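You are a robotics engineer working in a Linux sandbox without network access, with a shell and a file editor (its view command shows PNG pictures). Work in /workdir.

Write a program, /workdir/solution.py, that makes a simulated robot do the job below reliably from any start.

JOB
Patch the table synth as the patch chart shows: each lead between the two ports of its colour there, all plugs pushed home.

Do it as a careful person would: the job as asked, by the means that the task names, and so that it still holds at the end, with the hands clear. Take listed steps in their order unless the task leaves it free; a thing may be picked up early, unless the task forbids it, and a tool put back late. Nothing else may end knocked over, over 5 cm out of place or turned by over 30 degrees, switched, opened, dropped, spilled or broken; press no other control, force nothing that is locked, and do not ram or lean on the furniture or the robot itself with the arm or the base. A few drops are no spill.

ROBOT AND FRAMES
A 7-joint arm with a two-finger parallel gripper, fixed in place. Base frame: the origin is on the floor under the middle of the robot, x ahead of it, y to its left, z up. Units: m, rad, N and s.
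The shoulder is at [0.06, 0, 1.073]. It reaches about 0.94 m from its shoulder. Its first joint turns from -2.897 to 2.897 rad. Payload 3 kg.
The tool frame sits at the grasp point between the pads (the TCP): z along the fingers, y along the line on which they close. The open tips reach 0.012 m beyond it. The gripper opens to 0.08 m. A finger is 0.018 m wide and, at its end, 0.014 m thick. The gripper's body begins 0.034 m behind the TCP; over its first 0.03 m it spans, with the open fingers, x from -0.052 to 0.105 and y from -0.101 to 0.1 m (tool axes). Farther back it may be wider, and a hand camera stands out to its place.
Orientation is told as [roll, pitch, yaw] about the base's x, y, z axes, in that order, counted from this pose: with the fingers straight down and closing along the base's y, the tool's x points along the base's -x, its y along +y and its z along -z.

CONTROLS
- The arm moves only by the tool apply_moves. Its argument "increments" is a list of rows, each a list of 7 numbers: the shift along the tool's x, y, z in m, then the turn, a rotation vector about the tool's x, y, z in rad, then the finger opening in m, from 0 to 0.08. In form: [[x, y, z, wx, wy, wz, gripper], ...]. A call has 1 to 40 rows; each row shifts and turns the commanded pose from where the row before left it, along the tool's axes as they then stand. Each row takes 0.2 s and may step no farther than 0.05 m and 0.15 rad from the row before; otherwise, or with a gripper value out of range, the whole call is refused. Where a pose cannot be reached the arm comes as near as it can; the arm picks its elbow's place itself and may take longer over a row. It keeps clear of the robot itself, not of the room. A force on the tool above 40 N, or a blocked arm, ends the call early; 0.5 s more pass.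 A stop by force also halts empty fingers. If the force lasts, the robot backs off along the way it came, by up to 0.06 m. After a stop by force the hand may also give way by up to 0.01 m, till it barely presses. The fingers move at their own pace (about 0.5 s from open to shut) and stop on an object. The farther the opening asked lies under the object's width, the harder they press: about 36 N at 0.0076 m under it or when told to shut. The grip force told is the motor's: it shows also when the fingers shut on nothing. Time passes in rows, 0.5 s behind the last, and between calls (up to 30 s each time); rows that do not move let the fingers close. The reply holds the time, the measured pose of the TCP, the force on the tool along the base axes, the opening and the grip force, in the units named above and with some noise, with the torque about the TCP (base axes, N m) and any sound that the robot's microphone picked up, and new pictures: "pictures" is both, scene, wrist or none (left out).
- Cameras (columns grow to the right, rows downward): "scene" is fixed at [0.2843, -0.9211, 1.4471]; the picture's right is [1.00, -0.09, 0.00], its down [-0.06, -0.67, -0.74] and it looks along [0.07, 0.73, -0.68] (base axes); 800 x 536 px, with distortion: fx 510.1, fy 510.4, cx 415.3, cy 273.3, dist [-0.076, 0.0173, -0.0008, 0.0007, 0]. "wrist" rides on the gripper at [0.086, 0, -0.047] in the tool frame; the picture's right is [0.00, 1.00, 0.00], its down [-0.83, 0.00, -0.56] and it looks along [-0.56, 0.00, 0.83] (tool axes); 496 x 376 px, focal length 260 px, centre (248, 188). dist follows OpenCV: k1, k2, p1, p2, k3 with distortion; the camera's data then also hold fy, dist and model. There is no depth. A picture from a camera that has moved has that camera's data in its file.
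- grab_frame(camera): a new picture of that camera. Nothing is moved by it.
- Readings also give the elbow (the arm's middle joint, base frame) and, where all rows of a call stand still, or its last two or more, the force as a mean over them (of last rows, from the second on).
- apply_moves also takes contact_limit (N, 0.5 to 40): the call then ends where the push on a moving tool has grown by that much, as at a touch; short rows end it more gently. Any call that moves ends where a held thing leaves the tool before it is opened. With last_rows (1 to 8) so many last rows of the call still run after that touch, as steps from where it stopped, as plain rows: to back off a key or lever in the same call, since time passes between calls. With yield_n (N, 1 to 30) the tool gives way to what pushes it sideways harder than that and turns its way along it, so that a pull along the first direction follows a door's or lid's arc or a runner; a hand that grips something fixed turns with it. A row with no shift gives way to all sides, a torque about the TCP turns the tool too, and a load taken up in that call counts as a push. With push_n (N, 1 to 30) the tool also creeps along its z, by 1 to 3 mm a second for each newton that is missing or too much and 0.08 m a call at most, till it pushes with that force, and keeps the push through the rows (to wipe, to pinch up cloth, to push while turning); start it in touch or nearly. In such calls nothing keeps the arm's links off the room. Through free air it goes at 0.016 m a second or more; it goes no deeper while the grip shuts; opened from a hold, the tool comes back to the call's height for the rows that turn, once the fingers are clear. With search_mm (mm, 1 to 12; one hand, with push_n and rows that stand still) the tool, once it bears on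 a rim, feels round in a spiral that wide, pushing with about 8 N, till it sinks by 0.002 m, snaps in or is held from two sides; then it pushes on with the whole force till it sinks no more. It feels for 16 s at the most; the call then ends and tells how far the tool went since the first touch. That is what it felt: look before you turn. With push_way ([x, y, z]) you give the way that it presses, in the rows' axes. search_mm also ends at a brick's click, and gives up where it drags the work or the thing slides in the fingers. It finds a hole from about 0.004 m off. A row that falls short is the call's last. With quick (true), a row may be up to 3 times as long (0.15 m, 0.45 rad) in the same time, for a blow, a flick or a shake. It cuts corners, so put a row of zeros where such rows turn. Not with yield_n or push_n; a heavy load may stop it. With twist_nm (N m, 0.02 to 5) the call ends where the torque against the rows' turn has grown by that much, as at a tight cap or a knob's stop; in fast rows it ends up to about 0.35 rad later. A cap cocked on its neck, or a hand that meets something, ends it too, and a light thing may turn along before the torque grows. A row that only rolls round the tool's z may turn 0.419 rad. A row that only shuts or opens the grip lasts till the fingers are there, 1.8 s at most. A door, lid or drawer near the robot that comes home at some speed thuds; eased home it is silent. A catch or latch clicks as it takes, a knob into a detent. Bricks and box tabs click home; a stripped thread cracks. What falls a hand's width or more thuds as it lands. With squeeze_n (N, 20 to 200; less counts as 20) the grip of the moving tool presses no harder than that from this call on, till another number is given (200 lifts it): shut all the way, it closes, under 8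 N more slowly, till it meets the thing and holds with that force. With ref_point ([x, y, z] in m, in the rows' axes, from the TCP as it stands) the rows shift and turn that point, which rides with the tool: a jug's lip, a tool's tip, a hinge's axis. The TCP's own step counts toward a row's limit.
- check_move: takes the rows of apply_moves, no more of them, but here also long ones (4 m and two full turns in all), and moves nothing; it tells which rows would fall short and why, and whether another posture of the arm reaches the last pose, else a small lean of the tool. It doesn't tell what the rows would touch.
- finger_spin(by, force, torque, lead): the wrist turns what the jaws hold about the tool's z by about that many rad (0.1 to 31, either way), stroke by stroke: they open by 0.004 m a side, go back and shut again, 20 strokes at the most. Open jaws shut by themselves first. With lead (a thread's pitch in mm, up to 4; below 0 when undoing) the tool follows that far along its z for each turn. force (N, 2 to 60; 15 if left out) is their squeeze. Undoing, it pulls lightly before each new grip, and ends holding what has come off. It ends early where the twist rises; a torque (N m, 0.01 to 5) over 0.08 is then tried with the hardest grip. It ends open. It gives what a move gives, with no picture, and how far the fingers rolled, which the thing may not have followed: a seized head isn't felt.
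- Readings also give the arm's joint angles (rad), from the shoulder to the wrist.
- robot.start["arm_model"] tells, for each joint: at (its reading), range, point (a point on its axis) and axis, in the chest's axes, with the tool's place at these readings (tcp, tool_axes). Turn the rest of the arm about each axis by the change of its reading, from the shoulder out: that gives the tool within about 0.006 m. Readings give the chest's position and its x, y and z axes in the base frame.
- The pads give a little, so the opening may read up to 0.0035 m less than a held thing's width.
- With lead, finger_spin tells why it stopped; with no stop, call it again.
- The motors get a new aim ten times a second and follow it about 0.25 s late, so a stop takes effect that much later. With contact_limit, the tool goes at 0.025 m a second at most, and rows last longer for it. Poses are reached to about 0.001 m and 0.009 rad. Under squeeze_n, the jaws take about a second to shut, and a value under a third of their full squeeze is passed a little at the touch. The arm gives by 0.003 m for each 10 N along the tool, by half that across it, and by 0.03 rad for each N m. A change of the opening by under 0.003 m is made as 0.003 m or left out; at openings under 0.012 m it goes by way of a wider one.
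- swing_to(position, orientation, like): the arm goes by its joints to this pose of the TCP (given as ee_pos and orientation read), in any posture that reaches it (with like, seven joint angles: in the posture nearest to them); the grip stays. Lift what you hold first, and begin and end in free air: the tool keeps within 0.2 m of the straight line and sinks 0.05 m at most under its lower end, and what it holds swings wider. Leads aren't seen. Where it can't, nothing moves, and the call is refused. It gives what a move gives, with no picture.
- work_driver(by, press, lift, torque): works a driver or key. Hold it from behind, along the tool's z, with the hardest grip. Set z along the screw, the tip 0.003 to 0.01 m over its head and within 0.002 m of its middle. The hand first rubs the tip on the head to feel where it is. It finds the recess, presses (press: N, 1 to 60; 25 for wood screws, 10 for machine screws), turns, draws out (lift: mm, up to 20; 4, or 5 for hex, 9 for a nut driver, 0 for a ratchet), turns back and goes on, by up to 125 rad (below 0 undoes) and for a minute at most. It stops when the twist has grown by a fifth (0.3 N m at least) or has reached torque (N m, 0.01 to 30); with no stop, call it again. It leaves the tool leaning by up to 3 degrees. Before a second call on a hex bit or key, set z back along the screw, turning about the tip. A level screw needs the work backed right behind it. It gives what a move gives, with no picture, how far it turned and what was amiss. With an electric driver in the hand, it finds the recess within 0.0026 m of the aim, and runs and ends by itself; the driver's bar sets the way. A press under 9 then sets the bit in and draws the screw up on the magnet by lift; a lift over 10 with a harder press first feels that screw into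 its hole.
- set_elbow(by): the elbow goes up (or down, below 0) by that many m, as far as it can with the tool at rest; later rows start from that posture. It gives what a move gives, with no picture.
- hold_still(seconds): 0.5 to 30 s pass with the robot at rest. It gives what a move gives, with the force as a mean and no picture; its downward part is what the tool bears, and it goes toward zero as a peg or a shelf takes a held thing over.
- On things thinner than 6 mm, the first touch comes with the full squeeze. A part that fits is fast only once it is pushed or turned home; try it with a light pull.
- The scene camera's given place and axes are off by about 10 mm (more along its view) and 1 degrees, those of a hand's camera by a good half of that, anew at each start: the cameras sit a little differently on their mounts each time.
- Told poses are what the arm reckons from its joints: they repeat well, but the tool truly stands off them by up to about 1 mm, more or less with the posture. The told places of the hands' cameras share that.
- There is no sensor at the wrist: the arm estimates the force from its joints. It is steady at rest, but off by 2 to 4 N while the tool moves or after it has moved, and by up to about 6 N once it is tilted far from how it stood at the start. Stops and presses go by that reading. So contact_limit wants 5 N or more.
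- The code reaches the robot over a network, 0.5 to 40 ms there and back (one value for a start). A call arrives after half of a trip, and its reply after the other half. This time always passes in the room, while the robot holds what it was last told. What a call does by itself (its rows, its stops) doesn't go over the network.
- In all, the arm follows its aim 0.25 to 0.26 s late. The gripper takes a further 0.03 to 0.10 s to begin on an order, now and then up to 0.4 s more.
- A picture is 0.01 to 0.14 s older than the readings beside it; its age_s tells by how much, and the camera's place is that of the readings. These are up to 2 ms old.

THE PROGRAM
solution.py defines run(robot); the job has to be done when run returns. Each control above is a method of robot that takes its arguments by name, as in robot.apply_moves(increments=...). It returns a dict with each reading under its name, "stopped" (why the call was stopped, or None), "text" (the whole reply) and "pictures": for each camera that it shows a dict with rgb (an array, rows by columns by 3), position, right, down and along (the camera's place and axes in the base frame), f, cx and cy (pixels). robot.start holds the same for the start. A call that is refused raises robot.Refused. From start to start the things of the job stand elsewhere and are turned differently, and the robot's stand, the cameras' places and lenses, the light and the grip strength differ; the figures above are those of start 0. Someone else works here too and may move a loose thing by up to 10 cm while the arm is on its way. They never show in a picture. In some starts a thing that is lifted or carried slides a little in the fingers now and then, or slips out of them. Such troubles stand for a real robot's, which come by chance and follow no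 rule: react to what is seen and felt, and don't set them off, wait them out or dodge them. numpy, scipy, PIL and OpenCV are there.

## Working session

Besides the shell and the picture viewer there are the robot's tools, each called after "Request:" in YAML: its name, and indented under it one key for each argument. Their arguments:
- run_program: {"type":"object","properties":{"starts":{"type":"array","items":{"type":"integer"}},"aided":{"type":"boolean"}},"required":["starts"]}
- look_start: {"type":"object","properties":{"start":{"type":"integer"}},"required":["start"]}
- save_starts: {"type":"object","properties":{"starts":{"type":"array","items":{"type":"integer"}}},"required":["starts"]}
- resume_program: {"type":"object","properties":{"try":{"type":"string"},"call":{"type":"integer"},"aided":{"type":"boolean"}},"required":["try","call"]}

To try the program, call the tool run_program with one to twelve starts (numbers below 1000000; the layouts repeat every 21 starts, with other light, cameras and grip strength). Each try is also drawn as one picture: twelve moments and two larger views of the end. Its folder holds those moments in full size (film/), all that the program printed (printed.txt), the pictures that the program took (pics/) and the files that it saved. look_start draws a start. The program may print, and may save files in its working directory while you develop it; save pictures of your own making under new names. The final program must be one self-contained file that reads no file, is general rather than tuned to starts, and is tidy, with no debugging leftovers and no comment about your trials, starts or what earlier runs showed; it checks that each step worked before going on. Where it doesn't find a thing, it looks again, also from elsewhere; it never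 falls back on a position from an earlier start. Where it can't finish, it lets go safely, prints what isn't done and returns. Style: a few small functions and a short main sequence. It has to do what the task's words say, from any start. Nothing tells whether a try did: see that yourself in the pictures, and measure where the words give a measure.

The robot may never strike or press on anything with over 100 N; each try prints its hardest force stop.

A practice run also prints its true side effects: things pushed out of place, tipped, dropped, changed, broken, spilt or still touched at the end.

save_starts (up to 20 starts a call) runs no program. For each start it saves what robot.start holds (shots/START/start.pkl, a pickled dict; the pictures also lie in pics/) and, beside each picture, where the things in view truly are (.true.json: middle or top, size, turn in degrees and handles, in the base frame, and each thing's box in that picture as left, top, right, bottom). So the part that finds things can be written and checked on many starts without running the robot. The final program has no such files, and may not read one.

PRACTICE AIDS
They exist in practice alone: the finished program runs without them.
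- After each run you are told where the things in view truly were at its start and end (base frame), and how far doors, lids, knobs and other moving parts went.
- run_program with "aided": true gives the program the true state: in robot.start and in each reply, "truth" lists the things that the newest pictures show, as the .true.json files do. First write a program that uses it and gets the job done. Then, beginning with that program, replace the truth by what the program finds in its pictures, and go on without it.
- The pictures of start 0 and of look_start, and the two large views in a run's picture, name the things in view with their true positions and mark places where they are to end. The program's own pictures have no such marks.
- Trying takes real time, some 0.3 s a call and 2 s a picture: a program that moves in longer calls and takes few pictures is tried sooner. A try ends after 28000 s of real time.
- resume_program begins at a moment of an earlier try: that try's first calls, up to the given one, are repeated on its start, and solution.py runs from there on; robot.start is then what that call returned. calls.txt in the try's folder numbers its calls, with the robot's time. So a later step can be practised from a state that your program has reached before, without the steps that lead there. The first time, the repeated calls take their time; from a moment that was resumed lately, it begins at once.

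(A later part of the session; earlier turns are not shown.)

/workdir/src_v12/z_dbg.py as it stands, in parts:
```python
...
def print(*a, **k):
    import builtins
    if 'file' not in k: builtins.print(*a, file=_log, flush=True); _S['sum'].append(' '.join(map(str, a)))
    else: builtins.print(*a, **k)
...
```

```bash
cd /workdir && python - <<'EOF'
import re,glob
for f in sorted(glob.glob('runs/*/log.txt')):
    L=open(f).read().split('\n')
    for i,l in enumerate(L):
        m=re.search(r'passed its limit at (\d+) N',l)
        if m and int(m[1])>=58:
            h=next((x for x in L[i::-1] if x.startswith('> ')),'')
            print(f[5:-8],m[1],h[:14],re.sub(r'.* q ','q',h)[:60],'|',re.sub(r'stopped in (row \d+).*',r'\1',l)[:130])
EOF
```

```text
019_start5 68 > push_home [[ > push_home [[2, 0]] call 260 t 440.9 |    268 {'push_n': 29, 'yield_n': 1} [0.3227, 0.4423, 0.7865] [0.0, 0.0, -0.661] F [0.8, 0.3, 0.5] 0.013  row 5
019_start5 65 > push_home [[ > push_home [[2, 0]] call 260 t 440.9 |    295 {'push_n': 29, 'yield_n': 1} [0.3256, 0.448, 0.7865] [-0.002, 0.0, -0.663] F [-1.6, -0.1, 1.8] 0.013  row 3
019_start5 58 > push_home [[ > push_home [[2, 0]] call 260 t 440.9 |    299 {'push_n': 29, 'yield_n': 1} [0.3255, 0.449, 0.7872] [0.002, 0.0, -0.662] F [0.7, 0.3, 0.3] 0.013  row 4
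020_start5 64   |    9 {'push_n': 29, 'yield_n': 1} [0.4374, 0.3493, 0.7868] [0.005, -0.005, -0.663] F [0.1, -2.0, 2.7] 0.0132  row 5
020_start5 64   | push 122.6 [0.4374, 0.3493, 0.7868] [0.005, -0.005, -0.663] [0.1, -2.0, 2.7] 0.0132 16.8  row 5
024_start66 68 > take [[0.471 q[0.986, 0.222, -0.745, 2.677, -0.161, 0.269, -2.124] |    1087 {} [0.4731, 0.0755, 0.7895] [0.112, 0.29, 2.552] F [-0.7, -1.9, 3.0] 0.0419  row 3
024_start66 375 > take [[ 0.38 q[1.894, 0.171, -1.508, 2.892, 0.319, 0.326, 0.494] |    1181 {} [0.3831, 0.0771, 0.7865] [-0.1, -0.009, -0.384] F [-0.9, -0.6, 3.4] 0.0347  row 3
024_start66 85 > take [[ 0.38 q[1.894, 0.171, -1.508, 2.892, 0.319, 0.326, 0.494] |    1182 {} [0.3826, 0.0775, 0.7867] [-0.094, -0.002, -0.38] F [1.1, -0.3, -1.8] 0.0314  row 2
024_start66 82 > take [[ 0.33 q[0.904, 0.024, -0.456, 2.8, 0.33, 0.646, 0.26] |    1457 {'contact_limit': 7} [0.3339, 0.1468, 0.7486] [-0.002, 0.351, -0.115] F [-1.9, 0.9, 0.2] 0.0221  row 7
025_start48 197 > take [[ 0.52 q[0.965, -0.168, -0.906, 2.447, -0.377, 0.852, -1.194] |    188 {'squeeze_n': 20} [0.5192, 0.0022, 0.7453] [-0.003, 0.002, -1.476] F [-0.4, 1.6, 2.2] 0.0022  row 1
027_start58 85 > push_home [[ q[1.951, -0.293, -1.723, 2.937, -0.724, 0.206, -0.85] |    560 {'push_n': 29, 'yield_n': 3} [0.3326, 0.1795, 0.7869] [0.0, -0.061, 1.784] F [-0.3, -0.4, 2.5] 0.0128  row 5
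032_start45 67 > push_home [[ q[-0.033, 0.065, -0.45, 2.84, 0.068, 0.237, 1.011] |    486 {'push_n': 29.0, 'yield_n': 3} [0.3766, -0.1757, 0.8067] [-0.007, -0.031, -1.56] F [-1.0, -0.2, 2.2] 0.0129 snap row 5
040_start425 77 > push_home [[ q[0.935, 0.34, 0.173, 2.452, -0.559, 0.389, 1.897] |    3 {'push_n': 29.0, 'yield_n': 3} [0.2642, 0.4294, 0.7896] [-0.028, -0.119, -0.256] F [1.6, 2.0, 3.8] 0.013  row 3
040_start425 77 > push_home [[ q[0.935, 0.34, 0.173, 2.452, -0.559, 0.389, 1.897] | row 3
040_start425 72 > twist [[1, 1 q[0.906, 0.387, 0.188, 2.426, -0.538, 0.384, 1.843] |    4 {'push_n': 28.0} [0.2632, 0.4311, 0.7885] [-0.03, -0.122, -0.201] F [1.3, 1.7, 3.0] 0.013  row 3
040_start425 72 > twist [[1, 1 q[0.906, 0.387, 0.188, 2.426, -0.538, 0.384, 1.843] | row 3
040_start425 66 > twist [[1, 1 q[0.906, 0.387, 0.188, 2.426, -0.538, 0.384, 1.843] |    5 {'push_n': 22.0, 'yield_n': 3} [0.2632, 0.4317, 0.7889] [-0.03, -0.121, -0.201] F [1.3, 2.1, 3.4] 0.013  row 2
040_start425 66 > twist [[1, 1 q[0.906, 0.387, 0.188, 2.426, -0.538, 0.384, 1.843] | row 2
052_start855 83 > push_home [[ q[-2.182, -0.063, 2.224, 3.018, 0.546, 0.098, 1.004] |    52 {'push_n': 23.4, 'yield_n': 3} [0.3464, -0.0364, 0.8017] [0.004, -0.004, -1.504] F [3.4, 0.6, 3.0] 0.0132  row 2
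052_start855 75 > twist [[1, 2 q[-2.238, -0.077, 2.302, 3.012, 0.618, 0.093, 0.955] |    53 {'push_n': 28.0} [0.3464, -0.0364, 0.8017] [0.002, -0.007, -1.455] F [1.5, 1.5, 1.3] 0.0132  row 2
052_start855 70 > twist [[1, 2 q[-2.238, -0.077, 2.302, 3.012, 0.618, 0.093, 0.955] |    54 {'push_n': 20.3, 'yield_n': 3} [0.3464, -0.0364, 0.8017] [0.002, -0.007, -1.455] F [0.9, 1.7, 3.9] 0.0132  row 2
052_start855 84 > twist [[1, 2 q[-2.241, -0.075, 2.302, 3.014, 0.593, 0.089, 0.925] |    55 {'push_n': 28.0} [0.3465, -0.0365, 0.8017] [0.002, -0.011, -1.417] F [1.7, 1.7, 4.9] 0.0132  row 2
052_start855 78 > twist [[1, 2 q[-2.241, -0.075, 2.302, 3.014, 0.593, 0.089, 0.925] |    56 {'push_n': 23.9, 'yield_n': 3} [0.3464, -0.0365, 0.8017] [0.002, -0.009, -1.417] F [1.7, 1.0, 2.7] 0.0132  row 2
052_start855 75 > twist [[1, 2 q[-2.244, -0.075, 2.302, 3.016, 0.579, 0.086, 0.899] |    57 {'push_n': 28.0} [0.3464, -0.0364, 0.8017] [0.002, -0.011, -1.377] F [0.1, -0.9, 4.7] 0.0132  row 2
052_start855 64 > push_home [[ q[-1.222, -0.166, 1.337, 3.014, 0.747, 0.225, 0.742] |    75 {'push_n': 27.7, 'yield_n': 3} [0.3463, -0.0369, 0.8017] [0.01, -0.007, -1.372] F [-1.4, 1.3, 11.3] 0.0132 snap row 5
054_start855 63 > push_home [[ q[-2.086, -0.063, 2.122, 3.021, 0.508, 0.101, 1.037] |    33 {'push_n': 22.78890624706529, 'yield_n': 3} [0.346, -0.0362, 0.8015] [-0.002, -0.007, -1.504] F [-3.8, 0.7, 15.4] 0.0132  ro
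054_start855 64 > twist [[1, 2 q[-2.19, -0.08, 2.255, 3.011, 0.606, 0.098, 0.967] |    34 {'push_n': 28.0} [0.3462, -0.0365, 0.8015] [-0.002, -0.007, -1.492] F [-3.8, 4.9, 15.7] 0.0132  row 2
054_start855 84 > twist [[1, 2 q[-2.182, -0.08, 2.244, 3.011, 0.599, 0.101, 0.948] |    38 {'push_n': 25.337094843136633} [0.3462, -0.0363, 0.8014] [-0.002, -0.01, -1.45] F [0.9, 0.5, 5.7] 0.0132  row 2
```

Request:
run_program:
  starts: [1261,1262,1264,1267,1268,1270,1271,1277,1279,1263,1273,1275]
  aided: false

```text
start 1261: the program ran to its end; ended at 1672 s after 690 calls; force stops 1, the hardest at 54 N; side effects: none; picture: runs/059_start1261/film.png
truly, at the start (base frame, m): red lead middle [0.524, 0.446, 0.733]; red plug middle [0.513, 0.324, 0.737], turned 20.0 degrees; red plug middle [0.549, 0.325, 0.737], turned 18.0 degrees; yellow lead middle [0.381, -0.28, 0.733]; yellow plug middle [0.376, -0.157, 0.737], turned 166.0 degrees; yellow plug middle [0.412, -0.161, 0.737], turned 43.0 degrees; orange lead middle [0.351, 0.457, 0.733]; orange plug middle [0.354, 0.335, 0.737], turned 179.0 degrees; orange plug middle [0.389, 0.341, 0.737], turned 155.0 degrees; purple lead middle [0.605, -0.281, 0.733]; purple plug middle [0.549, -0.172, 0.737], turned -169.0 degrees; purple plug middle [0.583, -0.16, 0.737], turned 68.0 degrees; blue lead middle [0.591, 0.458, 0.733]; blue plug middle [0.606, 0.336, 0.737], turned 32.0 degrees; blue plug middle [0.641, 0.346, 0.737], turned -177.0 degrees; green lead middle [0.466, 0.442, 0.733]
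truly, at the end (base frame, m): red lead middle [0.509, 0.217, 0.81]; red plug middle [0.538, 0.144, 0.781], turned -88.0 degrees; red plug middle [0.546, 0.191, 0.781], turned -75.0 degrees; yellow lead middle [0.54, 0.182, 0.833]; yellow plug middle [0.53, 0.096, 0.781], turned 125.0 degrees; yellow plug middle [0.491, 0.152, 0.781], turned 80.0 degrees; orange lead middle [0.516, 0.122, 0.81]; orange plug middle [0.521, 0.049, 0.781], turned -104.0 degrees; orange plug middle [0.443, 0.16, 0.781], turned -116.0 degrees; purple lead middle [0.526, 0.097, 0.811]; purple plug middle [0.499, 0.199, 0.781], turned -46.0 degrees; purple plug middle [0.466, 0.01, 0.781], turned -67.0 degrees; blue lead middle [0.545, 0.04, 0.809]; blue plug middle [0.482, 0.105, 0.781], turned 55.0 degrees; blue plug middle [0.513, 0.002, 0.781], turned 95.0 degrees; green lead middle [0.46, -0.033, 0.807]
All plugs are home.

start 1262: the program ran to its end; ended at 1701 s after 699 calls; force stops 1, the hardest at 52 N; side effects: none; picture: runs/059_start1262/film.png
truly, at the start (base frame, m): red lead middle [0.514, 0.464, 0.733]; red plug middle [0.512, 0.341, 0.737], turned 24.0 degrees; red plug middle [0.547, 0.346, 0.737], turned 22.0 degrees; yellow lead middle [0.356, -0.33, 0.733]; yellow plug middle [0.36, -0.207, 0.737], turned 162.0 degrees; yellow plug middle [0.395, -0.214, 0.737], turned 38.0 degrees; orange lead middle [0.372, 0.421, 0.733]; orange plug middle [0.365, 0.299, 0.737], turned 175.0 degrees; orange plug middle [0.401, 0.302, 0.737], turned 151.0 degrees; purple lead middle [0.539, -0.27, 0.733]; purple plug middle [0.589, -0.158, 0.737], turned 140.0 degrees; purple plug middle [0.619, -0.177, 0.737], turned 17.0 degrees; blue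 lead middle [0.619, 0.475, 0.733]; blue plug middle [0.593, 0.355, 0.737], turned 13.0 degrees; blue plug middle [0.629, 0.353, 0.737], turned 163.0 degrees; green lead middle [0.462, 0.435, 0.733]
truly, at the end (base frame, m): red lead middle [0.567, 0.193, 0.801]; red plug middle [0.523, 0.188, 0.781], turned -142.0 degrees; red plug middle [0.518, 0.14, 0.781], turned -121.0 degrees; yellow lead middle [0.513, 0.181, 0.834]; yellow plug middle [0.513, 0.093, 0.781], turned 130.0 degrees; yellow plug middle [0.47, 0.145, 0.781], turned 88.0 degrees; orange lead middle [0.455, 0.06, 0.821]; orange plug middle [0.422, 0.15, 0.781], turned 112.0 degrees; orange plug middle [0.508, 0.045, 0.781], turned 114.0 degrees; purple lead middle [0.481, 0.068, 0.815]; purple plug middle [0.475, 0.193, 0.781], turned 61.0 degrees; purple plug middle [0.455, 0.002, 0.781], turned -70.0 degrees; blue lead middle [0.468, 0.002, 0.809]; blue plug middle [0.465, 0.098, 0.781], turned 69.0 degrees; blue plug middle [0.503, -0.003, 0.781], turned 100.0 degrees; green lead middle [0.452, -0.042, 0.806]
All plugs are home.

start 1264: the program ran to its end; ended at 1766 s after 748 calls; force stops 0; side effects: none; picture: runs/059_start1264/film.png
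truly, at the start (base frame, m): red lead middle [0.242, 0.526, 0.733]; red plug middle [0.311, 0.424, 0.737], turned 58.0 degrees; red plug middle [0.337, 0.449, 0.737], turned 57.0 degrees; yellow lead middle [0.669, -0.143, 0.733]; yellow plug middle [0.579, -0.059, 0.737], turned -149.0 degrees; yellow plug middle [0.607, -0.037, 0.737], turned 88.0 degrees; orange lead middle [0.104, 0.371, 0.733]; orange plug middle [0.202, 0.298, 0.737], turned -125.0 degrees; orange plug middle [0.219, 0.329, 0.737], turned -131.0 degrees; purple lead middle [0.832, 0.016, 0.733]; purple plug middle [0.733, 0.09, 0.737], turned -143.0 degrees; purple plug middle [0.759, 0.115, 0.737], turned 94.0 degrees; blue lead middle [0.357, 0.637, 0.733]; blue plug middle [0.371, 0.515, 0.737], turned 31.0 degrees; blue plug middle [0.405, 0.524, 0.737], turned -178.0 degrees; green lead middle [0.201, 0.472, 0.733]
truly, at the end (base frame, m): red lead middle [0.45, 0.389, 0.813]; red plug middle [0.442, 0.356, 0.781], turned -100.0 degrees; red plug middle [0.469, 0.317, 0.781], turned -47.0 degrees; yellow lead middle [0.452, 0.348, 0.838]; yellow plug middle [0.496, 0.277, 0.781], turned 173.0 degrees; yellow plug middle [0.429, 0.29, 0.781], turned 106.0 degrees; orange lead middle [0.468, 0.309, 0.826]; orange plug middle [0.523, 0.237, 0.781], turned -84.0 degrees; orange plug middle [0.389, 0.263, 0.781], turned -72.0 degrees; purple lead middle [0.469, 0.232, 0.818]; purple plug middle [0.51, 0.171, 0.781], turned -45.0 degrees; purple plug middle [0.402, 0.329, 0.781], turned -86.0 degrees; blue lead middle [0.492, 0.174, 0.806]; blue plug middle [0.456, 0.25, 0.781], turned 98.0 degrees; blue plug middle [0.55, 0.198, 0.781], turned 116.0 degrees; green lead middle [0.533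, 0.136, 0.807]
green: a plug slipped out at its port
All plugs are home.

start 1267: the program ran to its end; ended at 1708 s after 709 calls; force stops 1, the hardest at 40 N; side effects: none; picture: runs/059_start1267/film.png
truly, at the start (base frame, m): red lead middle [0.273, 0.454, 0.733]; red plug middle [0.359, 0.367, 0.737], turned 69.0 degrees; red plug middle [0.381, 0.396, 0.737], turned 68.0 degrees; yellow lead middle [0.678, -0.168, 0.733]; yellow plug middle [0.601, -0.072, 0.737], turned -158.0 degrees; yellow plug middle [0.632, -0.054, 0.737], turned 79.0 degrees; orange lead middle [0.168, 0.397, 0.733]; orange plug middle [0.222, 0.287, 0.737], turned -156.0 degrees; orange plug middle [0.252, 0.308, 0.737], turned -180.0 degrees; purple lead middle [0.79, -0.065, 0.734]; purple plug middle [0.726, 0.04, 0.737], turned -157.0 degrees; purple plug middle [0.758, 0.054, 0.737], turned -157.0 degrees; blue lead middle [0.303, 0.535, 0.733]; blue plug middle [0.392, 0.45, 0.737], turned 71.0 degrees; blue plug middle [0.413, 0.48, 0.737], turned -139.0 degrees; green lead middle [0.227, 0.416, 0.733]
truly, at the end (base frame, m): red lead middle [0.449, 0.311, 0.808]; red plug middle [0.496, 0.264, 0.781], turned -49.0 degrees; red plug middle [0.468, 0.303, 0.781], turned -20.0 degrees; yellow lead middle [0.464, 0.286, 0.809]; yellow plug middle [0.523, 0.225, 0.781], turned 165.0 degrees; yellow plug middle [0.456, 0.237, 0.781], turned 126.0 degrees; orange lead middle [0.502, 0.236, 0.802]; orange plug middle [0.551, 0.186, 0.781], turned -61.0 degrees; orange plug middle [0.417, 0.209, 0.781], turned -93.0 degrees; purple lead middle [0.482, 0.238, 0.819]; purple plug middle [0.54, 0.119, 0.781], turned -138.0 degrees; purple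 plug middle [0.429, 0.276, 0.781], turned 94.0 degrees; blue lead middle [0.554, 0.217, 0.81]; blue plug middle [0.579, 0.147, 0.781], turned -59.0 degrees; blue plug middle [0.484, 0.197, 0.781], turned -67.0 degrees; green lead middle [0.531, 0.071, 0.809]
white: there is no room for the fingers
All plugs are home.

start 1268: the program ran to its end; ended at 1694 s after 687 calls; force stops 1, the hardest at 40 N; side effects: none; picture: runs/059_start1268/film.png
truly, at the start (base frame, m): red lead middle [0.544, 0.408, 0.733]; red plug middle [0.52, 0.287, 0.737], turned 13.0 degrees; red plug middle [0.556, 0.285, 0.737], turned 11.0 degrees; yellow lead middle [0.351, -0.331, 0.733]; yellow plug middle [0.374, -0.21, 0.737], turned 153.0 degrees; yellow plug middle [0.408, -0.222, 0.737], turned 30.0 degrees; orange lead middle [0.397, 0.4, 0.733]; orange plug middle [0.368, 0.281, 0.737], turned 164.0 degrees; orange plug middle [0.404, 0.278, 0.737], turned 140.0 degrees; purple lead middle [0.641, -0.298, 0.733]; purple plug middle [0.602, -0.182, 0.737], turned -178.0 degrees; purple plug middle [0.637, -0.175, 0.737], turned 59.0 degrees; blue lead middle [0.603, 0.433, 0.733]; blue plug middle [0.597, 0.31, 0.737], turned 22.0 degrees; blue plug middle [0.633, 0.314, 0.737], turned 172.0 degrees; green lead middle [0.471, 0.416, 0.733]
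truly, at the end (base frame, m): red lead middle [0.559, 0.18, 0.799]; red plug middle [0.518, 0.167, 0.781], turned -137.0 degrees; red plug middle [0.518, 0.119, 0.781], turned -102.0 degrees; yellow lead middle [0.505, 0.159, 0.829]; yellow plug middle [0.517, 0.071, 0.781], turned 167.0 degrees; yellow plug middle [0.47, 0.12, 0.781], turned 89.0 degrees; orange lead middle [0.46, 0.025, 0.807]; orange plug middle [0.422, 0.12, 0.781], turned 104.0 degrees; orange plug middle [0.516, 0.023, 0.781], turned 108.0 degrees; purple lead middle [0.501, 0.059, 0.802]; purple plug middle [0.467, -0.024, 0.781], turned -89.0 degrees; purple plug middle [0.47, 0.168, 0.781], turned -99.0 degrees; blue lead middle [0.522, -0.011, 0.828]; blue plug middle [0.469, 0.072, 0.781], turned 65.0 degrees; blue plug middle [0.515, -0.025, 0.781], turned 80.0 degrees; green lead middle [0.485, -0.072, 0.811]
All plugs are home.

start 1270: the program ran to its end; ended at 1733 s after 721 calls; force stops 1, the hardest at 40 N; side effects: none; picture: runs/059_start1270/film.png
truly, at the start (base frame, m): red lead middle [0.282, 0.461, 0.733]; red plug middle [0.359, 0.366, 0.737], turned 63.0 degrees; red plug middle [0.383, 0.392, 0.737], turned 62.0 degrees; yellow lead middle [0.729, -0.166, 0.733]; yellow plug middle [0.633, -0.09, 0.737], turned -144.0 degrees; yellow plug middle [0.659, -0.066, 0.737], turned 91.0 degrees; orange lead middle [0.185, 0.356, 0.733]; orange plug middle [0.251, 0.253, 0.737], turned -149.0 degrees; orange plug middle [0.278, 0.277, 0.737], turned -174.0 degrees; purple lead middle [0.869, 0.038, 0.733]; purple plug middle [0.766, 0.105, 0.737], turned -139.0 degrees; purple plug middle [0.79, 0.132, 0.737], turned 98.0 degrees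; blue lead middle [0.448, 0.59, 0.733]; blue plug middle [0.46, 0.467, 0.737], turned 31.0 degrees; blue plug middle [0.495, 0.476, 0.737], turned -179.0 degrees; green lead middle [0.229, 0.417, 0.733]
truly, at the end (base frame, m): red lead middle [0.451, 0.322, 0.812]; red plug middle [0.482, 0.263, 0.781], turned -43.0 degrees; red plug middle [0.444, 0.292, 0.781], turned 21.0 degrees; yellow lead middle [0.436, 0.264, 0.805]; yellow plug middle [0.521, 0.234, 0.781], turned -172.0 degrees; yellow plug middle [0.453, 0.224, 0.781], turned 122.0 degrees; orange lead middle [0.502, 0.246, 0.812]; orange plug middle [0.559, 0.206, 0.781], turned -133.0 degrees; orange plug middle [0.425, 0.186, 0.781], turned -69.0 degrees; purple lead middle [0.494, 0.166, 0.813]; purple plug middle [0.569, 0.138, 0.781], turned -36.0 degrees; purple plug middle [0.415, 0.253, 0.781], turned -85.0 degrees; blue lead middle [0.51, 0.237, 0.822]; blue plug middle [0.492, 0.196, 0.781], turned -37.0 degrees; blue plug middle [0.597, 0.177, 0.781], turned -11.0 degrees; green lead middle [0.624, 0.153, 0.811]
purple: a plug slipped out at its port
All plugs are home.

start 1271: the program ran to its end; ended at 1807 s after 751 calls; force stops 0; side effects: none; picture: runs/059_start1271/film.png
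truly, at the start (base frame, m): red lead middle [0.241, 0.514, 0.733]; red plug middle [0.31, 0.412, 0.737], turned 59.0 degrees; red plug middle [0.336, 0.437, 0.737], turned 57.0 degrees; yellow lead middle [0.623, -0.106, 0.733]; yellow plug middle [0.549, -0.008, 0.737], turned -159.0 degrees; yellow plug middle [0.581, 0.009, 0.737], turned 78.0 degrees; orange lead middle [0.133, 0.388, 0.733]; orange plug middle [0.214, 0.295, 0.737], turned -141.0 degrees; orange plug middle [0.237, 0.323, 0.737], turned -165.0 degrees; purple lead middle [0.803, 0.061, 0.733]; purple plug middle [0.701, 0.129, 0.737], turned -140.0 degrees; purple plug middle [0.725, 0.156, 0.737], turned 97.0 degrees; blue lead middle [0.326, 0.603, 0.733]; blue plug middle [0.369, 0.487, 0.737], turned 45.0 degrees; blue plug middle [0.401, 0.505, 0.737], turned -164.0 degrees; green lead middle [0.176, 0.489, 0.733]
truly, at the end (base frame, m): red lead middle [0.324, 0.295, 0.807]; red plug middle [0.399, 0.269, 0.781], turned -57.0 degrees; red plug middle [0.368, 0.306, 0.781], turned 20.0 degrees; yellow lead middle [0.372, 0.297, 0.833]; yellow plug middle [0.431, 0.233, 0.781], turned 174.0 degrees; yellow plug middle [0.363, 0.238, 0.781], turned 109.0 degrees; orange lead middle [0.409, 0.249, 0.815]; orange plug middle [0.462, 0.196, 0.781], turned -62.0 degrees; orange plug middle [0.327, 0.206, 0.781], turned -68.0 degrees; purple lead middle [0.429, 0.22, 0.809]; purple plug middle [0.457, 0.129, 0.781], turned -8.0 degrees; purple plug middle [0.332, 0.274, 0.781], turned -78.0 degrees; blue lead middle [0.459, 0.122, 0.804]; blue plug middle [0.493, 0.16, 0.781], turned 150.0 degrees; blue plug middle [0.394, 0.201, 0.781], turned 173.0 degrees; green lead middle [0.479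, 0.167, 0.814]
yellow: a plug was not turned upright
All plugs are home.

start 1277: the program ran to its end; ended at 1977 s after 844 calls; force stops 0; side effects: none; picture: runs/059_start1277/film.png
truly, at the start (base frame, m): red lead middle [0.467, 0.251, 0.733]; red plug middle [0.457, 0.129, 0.737], turned 20.0 degrees; red plug middle [0.493, 0.131, 0.737], turned 18.0 degrees; yellow lead middle [0.321, -0.483, 0.733]; yellow plug middle [0.303, -0.361, 0.737], turned 172.0 degrees; yellow plug middle [0.339, -0.361, 0.737], turned 49.0 degrees; orange lead middle [0.341, 0.256, 0.734]; orange plug middle [0.299, 0.139, 0.737], turned 118.0 degrees; orange plug middle [0.334, 0.135, 0.737], turned -175.0 degrees; purple lead middle [0.521, -0.5, 0.733]; purple plug middle [0.509, -0.377, 0.737], turned 169.0 degrees; purple plug middle [0.545, -0.379, 0.737], turned 46.0 degrees; blue lead middle [0.537, 0.275, 0.733]; blue plug middle [0.546, 0.152, 0.737], turned 29.0 degrees; blue plug middle [0.581, 0.16, 0.737], turned 179.0 degrees; green lead middle [0.376, 0.226, 0.734]
truly, at the end (base frame, m): red lead middle [0.543, -0.021, 0.806]; red plug middle [0.498, -0.033, 0.781], turned -138.0 degrees; red plug middle [0.495, -0.081, 0.781], turned -102.0 degrees; yellow lead middle [0.484, -0.042, 0.831]; yellow plug middle [0.492, -0.129, 0.781], turned 150.0 degrees; yellow plug middle [0.447, -0.078, 0.781], turned 101.0 degrees; orange lead middle [0.487, -0.135, 0.813]; orange plug middle [0.399, -0.075, 0.781], turned -111.0 degrees; orange plug middle [0.489, -0.177, 0.781], turned 98.0 degrees; purple lead middle [0.483, -0.135, 0.811]; purple plug middle [0.45, -0.03, 0.781], turned -24.0 degrees; purple plug middle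 [0.438, -0.222, 0.781], turned -72.0 degrees; blue lead middle [0.505, -0.169, 0.816]; blue plug middle [0.444, -0.126, 0.781], turned -48.0 degrees; blue plug middle [0.486, -0.225, 0.781], turned 73.0 degrees; green lead middle [0.498, -0.243, 0.837]
green: no plug lies free
green: no plug lies free
All plugs are home.

start 1279: the program ran to its end; ended at 1905 s after 803 calls; force stops 0; side effects: none; picture: runs/059_start1279/film.png
truly, at the start (base frame, m): red lead middle [0.497, 0.189, 0.733]; red plug middle [0.469, 0.069, 0.737], turned 11.0 degrees; red plug middle [0.504, 0.066, 0.737], turned 9.0 degrees; yellow lead middle [0.33, -0.593, 0.733]; yellow plug middle [0.323, -0.47, 0.737], turned 167.0 degrees; yellow plug middle [0.358, -0.473, 0.737], turned 44.0 degrees; orange lead middle [0.339, 0.207, 0.733]; orange plug middle [0.321, 0.086, 0.737], turned 169.0 degrees; orange plug middle [0.357, 0.085, 0.737], turned 145.0 degrees; purple lead middle [0.515, -0.547, 0.733]; purple plug middle [0.481, -0.428, 0.737], turned 180.0 degrees; purple plug middle [0.517, -0.424, 0.737], turned 57.0 degrees; blue lead middle [0.576, 0.213, 0.733]; blue plug middle [0.55, 0.093, 0.737], turned 13.0 degrees; blue plug middle [0.586, 0.09, 0.737], turned 163.0 degrees; green lead middle [0.405, 0.184, 0.733]
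truly, at the end (base frame, m): red lead middle [0.553, -0.084, 0.793]; red plug middle [0.511, -0.075, 0.781], turned -149.0 degrees; red plug middle [0.498, -0.121, 0.781], turned -94.0 degrees; yellow lead middle [0.432, -0.089, 0.799]; yellow plug middle [0.451, -0.108, 0.781], turned 113.0 degrees; yellow plug middle [0.484, -0.167, 0.781], turned 95.0 degrees; orange lead middle [0.468, -0.125, 0.804]; orange plug middle [0.405, -0.095, 0.781], turned -105.0 degrees; orange plug middle [0.472, -0.214, 0.781], turned -9.0 degrees; purple lead middle [0.484, -0.171, 0.819]; purple plug middle [0.465, -0.062, 0.781], turned -79.0 degrees; purple plug middle [0.412, -0.247, 0.781], turned -78.0 degrees; blue lead middle [0.47, -0.154, 0.807]; blue plug middle [0.438, -0.154, 0.781], turned -118.0 degrees; blue plug middle [0.458, -0.26, 0.781], turned -67.0 degrees; green lead middle [0.402, -0.29, 0.804]
orange: a plug slipped out at its port
All plugs are home.

start 1263: the program ran to its end; ended at 1850 s after 790 calls; force stops 2, the hardest at 40 N; side effects: none; picture: runs/059_start1263/film.png
truly, at the start (base frame, m): red lead middle [0.485, 0.147, 0.733]; red plug middle [0.464, 0.026, 0.737], turned 15.0 degrees; red plug middle [0.5, 0.025, 0.737], turned 13.0 degrees; yellow lead middle [0.39, -0.546, 0.733]; yellow plug middle [0.331, -0.442, 0.737], turned 114.0 degrees; yellow plug middle [0.362, -0.424, 0.737], turned 31.0 degrees; orange lead middle [0.321, 0.148, 0.733]; orange plug middle [0.309, 0.026, 0.737], turned 172.0 degrees; orange plug middle [0.345, 0.027, 0.737], turned 141.0 degrees; purple lead middle [0.485, -0.613, 0.733]; purple plug middle [0.477, -0.491, 0.737], turned 164.0 degrees; purple plug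 middle [0.513, -0.494, 0.737], turned 58.0 degrees; blue lead middle [0.607, 0.07, 0.733]; blue plug middle [0.55, -0.039, 0.737], turned -2.0 degrees; blue plug middle [0.584, -0.051, 0.737], turned 148.0 degrees; green lead middle [0.374, 0.144, 0.733]
truly, at the end (base frame, m): red lead middle [0.464, -0.073, 0.804]; red plug middle [0.423, -0.086, 0.781], turned -133.0 degrees; red plug middle [0.423, -0.134, 0.781], turned -110.0 degrees; yellow lead middle [0.442, -0.116, 0.832]; yellow plug middle [0.375, -0.135, 0.781], turned 47.0 degrees; yellow plug middle [0.423, -0.182, 0.781], turned 65.0 degrees; orange lead middle [0.366, -0.225, 0.819]; orange plug middle [0.327, -0.135, 0.781], turned 119.0 degrees; orange plug middle [0.423, -0.23, 0.781], turned 80.0 degrees; purple lead middle [0.425, -0.179, 0.832]; purple plug middle [0.375, -0.087, 0.781], turned 42.0 degrees; purple plug middle [0.376, -0.279, 0.781], turned 45.0 degrees; blue lead middle [0.367, -0.271, 0.803]; blue plug middle [0.424, -0.278, 0.781], turned 98.0 degrees; blue plug middle [0.375, -0.183, 0.782], turned 134.0 degrees; green lead middle [0.37, -0.322, 0.806]
All plugs are home.

start 1273: the program ran to its end; ended at 1687 s after 674 calls; force stops 2, the hardest at 40 N; side effects: none; picture: runs/059_start1273/film.png
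truly, at the start (base frame, m): red lead middle [0.476, 0.241, 0.735]; red plug middle [0.467, 0.12, 0.737], turned -178.0 degrees; red plug middle [0.501, 0.119, 0.737], turned -172.0 degrees; yellow lead middle [0.399, -0.491, 0.733]; yellow plug middle [0.322, -0.403, 0.737], turned 69.0 degrees; yellow plug middle [0.348, -0.374, 0.737], turned 45.0 degrees; orange lead middle [0.337, 0.275, 0.733]; orange plug middle [0.311, 0.155, 0.737], turned 165.0 degrees; orange plug middle [0.347, 0.152, 0.737], turned 141.0 degrees; purple lead middle [0.505, -0.516, 0.733]; purple plug middle [0.48, -0.395, 0.737], turned 175.0 degrees; purple plug middle [0.516, -0.393, 0.737], turned 52.0 degrees; blue lead middle [0.521, 0.231, 0.738]; blue plug middle [0.603, 0.138, 0.737], turned 38.0 degrees; blue plug middle [0.627, 0.184, 0.737], turned 71.0 degrees; green lead middle [0.406, 0.233, 0.733]
truly, at the end (base frame, m): red lead middle [0.381, 0.026, 0.807]; red plug middle [0.425, -0.042, 0.781], turned -90.0 degrees; red plug middle [0.418, 0.005, 0.781], turned -56.0 degrees; yellow lead middle [0.414, -0.004, 0.834]; yellow plug middle [0.432, -0.09, 0.781], turned 140.0 degrees; yellow plug middle [0.377, -0.05, 0.781], turned 84.0 degrees; orange lead middle [0.362, -0.136, 0.822]; orange plug middle [0.33, -0.057, 0.781], turned 152.0 degrees; orange plug middle [0.439, -0.137, 0.781], turned 91.0 degrees; purple lead middle [0.419, -0.101, 0.81]; purple plug middle [0.399, -0.192, 0.781], turned -73.0 degrees; purple plug middle [0.37, -0.002, 0.781], turned -69.0 degrees; blue lead middle [0.456, -0.113, 0.809]; blue plug middle [0.446, -0.185, 0.781], turned -73.0 degrees; blue plug middle [0.385, -0.097, 0.781], turned -109.0 degrees; green lead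 middle [0.405, -0.236, 0.809]
All plugs are home.

start 1275: the program ran to its end; ended at 1709 s after 705 calls; force stops 0; side effects: none; picture: runs/059_start1275/film.png
truly, at the start (base frame, m): red lead middle [0.47, 0.236, 0.733]; red plug middle [0.464, 0.113, 0.737], turned 21.0 degrees; red plug middle [0.499, 0.117, 0.737], turned 19.0 degrees; yellow lead middle [0.316, -0.537, 0.733]; yellow plug middle [0.326, -0.415, 0.737], turned 159.0 degrees; yellow plug middle [0.361, -0.423, 0.737], turned 36.0 degrees; orange lead middle [0.31, 0.24, 0.733]; orange plug middle [0.303, 0.118, 0.737], turned 174.0 degrees; orange plug middle [0.339, 0.121, 0.737], turned 150.0 degrees; purple lead middle [0.483, -0.483, 0.734]; purple plug middle [0.518, -0.365, 0.737], turned 155.0 degrees; purple plug middle [0.551, -0.38, 0.737], turned 155.0 degrees; blue lead middle [0.555, 0.233, 0.733]; blue plug middle [0.537, 0.112, 0.737], turned 12.0 degrees; blue plug middle [0.573, 0.112, 0.737], turned 170.0 degrees; green lead middle [0.405, 0.234, 0.733]
truly, at the end (base frame, m): red lead middle [0.41, 0.01, 0.801]; red plug middle [0.441, -0.055, 0.781], turned -85.0 degrees; red plug middle [0.45, -0.008, 0.781], turned -61.0 degrees; yellow lead middle [0.436, -0.016, 0.81]; yellow plug middle [0.431, -0.102, 0.781], turned 117.0 degrees; yellow plug middle [0.393, -0.046, 0.781], turned 53.0 degrees; orange lead middle [0.411, -0.088, 0.798]; orange plug middle [0.422, -0.15, 0.781], turned -105.0 degrees; orange plug middle [0.346, -0.037, 0.781], turned -160.0 degrees; purple lead middle [0.423, -0.084, 0.814]; purple plug middle [0.366, -0.187, 0.781], turned 135.0 degrees; purple plug middle [0.403, 0.001, 0.781], turned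 33.0 degrees; blue lead middle [0.445, -0.131, 0.807]; blue plug middle [0.413, -0.197, 0.781], turned -105.0 degrees; blue plug middle [0.384, -0.093, 0.781], turned -124.0 degrees; green lead middle [0.411, -0.226, 0.826]
All plugs are home.
```

```bash
cd /workdir && python dev/fin.py 059; cmp solution.py runs/059_start1261/solution.py && cmp solution.py runs/056_start1050/solution.py && echo same; cat runs/056_*/printed.txt runs/059_*/printed.txt | sed 's/^[a-z]*: //' | sort | uniq -c; grep -L ":" runs/056_*/printed.txt runs/059_*/printed.txt | wc -l; grep -nE "open\(|truth|pickle|imwrite" solution.py
```

```text
1261 r-0.1 r-0.1 y-0.2 y-0.4 o-0.2 o-0.1 p-0.6 p-0.0 b-0.4 b0.1 g-0.3 g0.3 w-1.0 w-0.8
1262 r0.2 r-0.0 y-0.3 y-0.5 o-0.2 o-0.7 p-0.7 p-0.5 b-0.8 b-2.9 g0.0 g0.1 w-1.0 w-0.6
1263 r0.2 r0.2 y-0.1 y0.1 o0.4 o0.5 p0.2 p-0.8 b0.5 b0.4 g-0.2 g-2.3 w-0.9 w0.6
1264 r0.2 r0.1 y0.0 y-0.2 o1.0 o0.3 p-0.8 p-0.5 b-0.1 b-1.1 g-0.4 g0.8 w-0.9 w-0.9
1267 r0.0 r0.2 y-0.1 y-0.1 o0.9 o0.1 p-0.6 p-0.2 b-0.4 b-0.4 g-0.2 g0.1 w-0.4 w0.1
1268 r-0.0 r-0.1 y-0.2 y0.0 o0.7 o1.0 p-0.4 p0.0 b-0.2 b1.0 g0.4 g0.8 w-0.8 w-0.5
1270 r0.2 r-0.4 y0.1 y0.2 o0.2 o0.4 p-0.8 p-0.2 b-0.1 b0.1 g-0.6 g-0.1 w-0.7 w-1.0
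1271 r0.2 r-0.2 y-0.2 y0.2 o0.1 o0.4 p-0.0 p-0.2 b-0.4 b-0.2 g-0.4 g-0.4 w-1.4 w-1.0
1273 r-2.7 r0.1 y0.4 y0.1 o0.6 o0.5 p-0.5 p-0.5 b-0.7 b-0.4 g-0.7 g-0.2 w-0.9 w-0.9
1275 r-1.0 r-0.5 y-1.7 y-1.2 o0.7 o-0.3 p0.8 p0.1 b0.1 b-0.3 g-0.1 g0.5 w-0.6 w-0.3
1277 r-0.1 r-0.2 y-0.0 y0.1 o0.5 o-0.5 p-0.6 p-0.2 b-0.5 b-0.4 g-0.2 g-0.3 w-0.9 w-1.2
1279 r-0.4 r-0.2 y0.1 y-0.1 o-0.1 o-0.3 p-0.1 p-0.5 b-0.3 b-0.1 g-0.1 g-0.6 w-1.3 w-0.6
same
     24 All plugs are home.
      1 a lead caught or slipped out
      6 a plug does not stand in the fingers
      5 a plug slipped out at its port
      2 a plug was not turned upright
      4 no plug lies free
      1 something lies in the fingers' way
      3 the arm was stopped on its way
      1 the fingers missed a plug
      3 there is no room for the fingers
9
```

View /workdir/v/a.png

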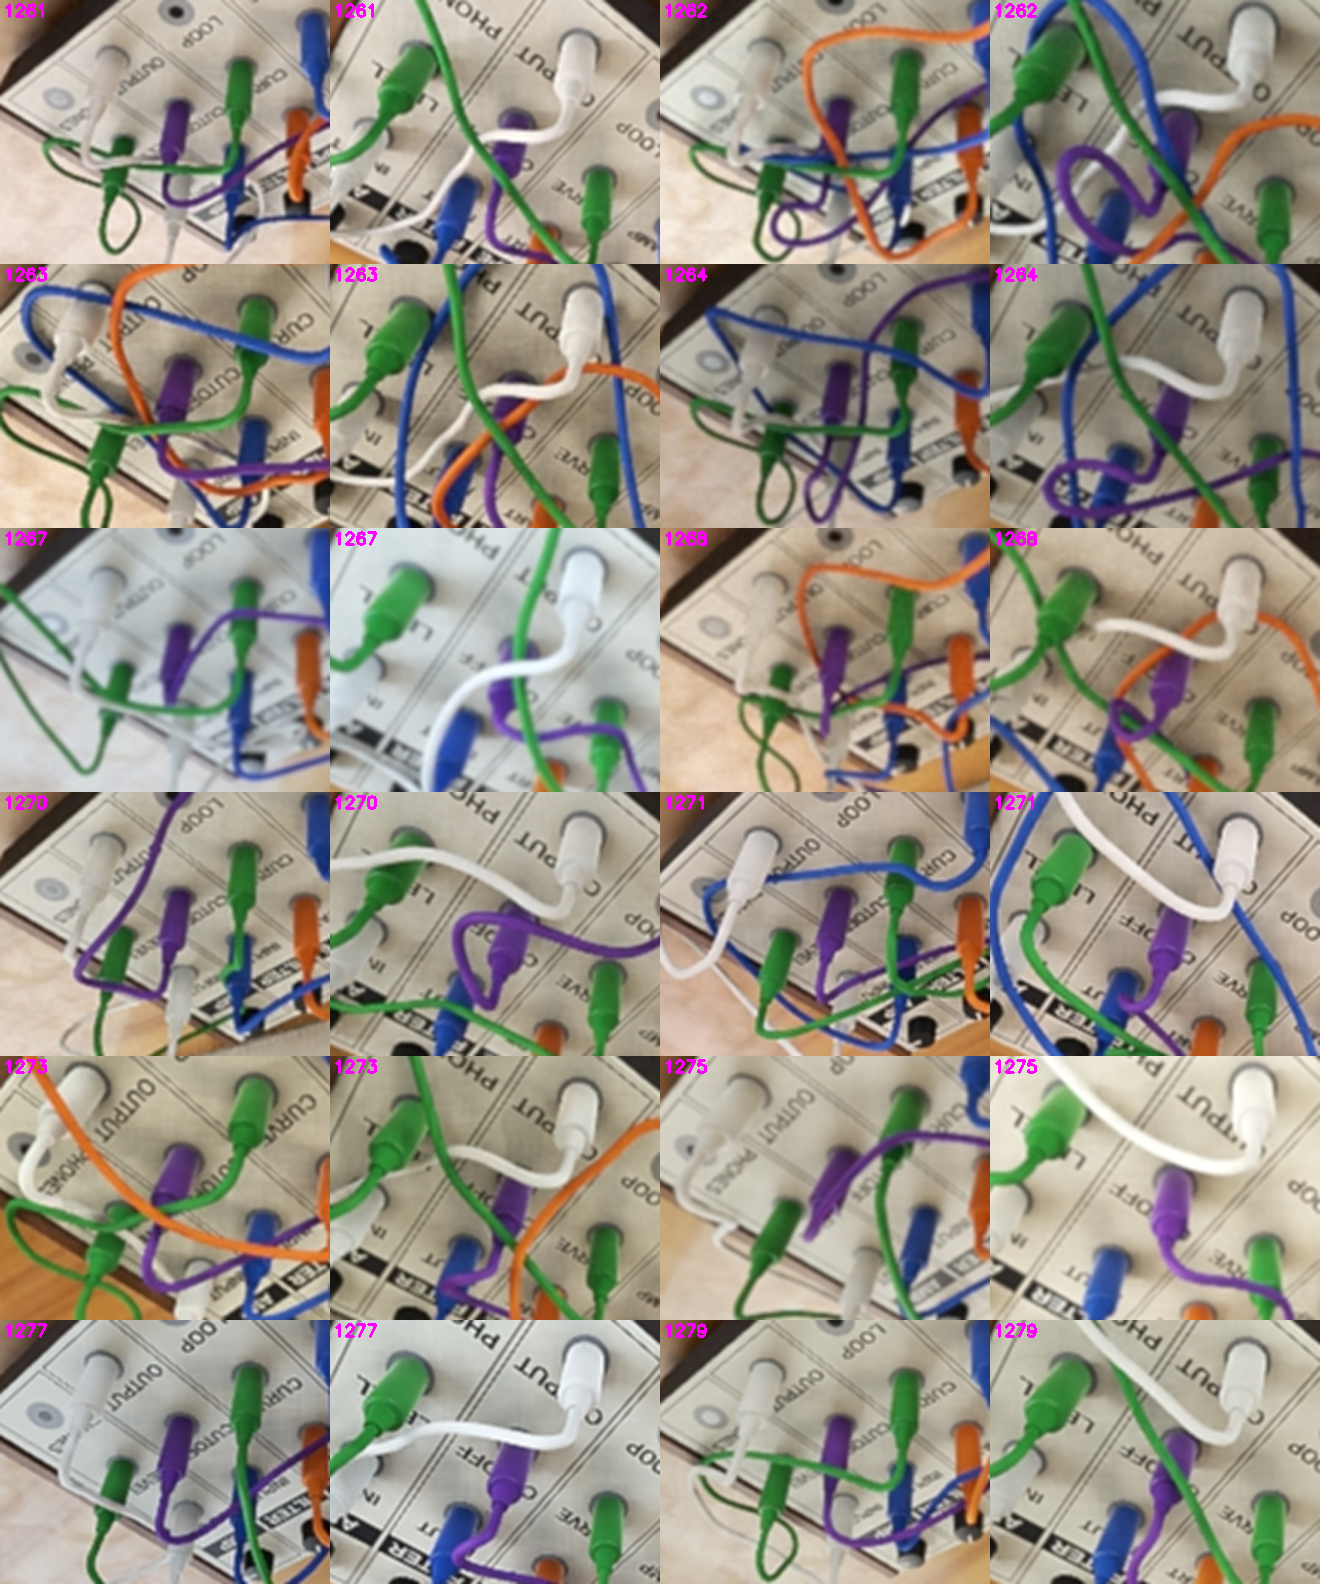

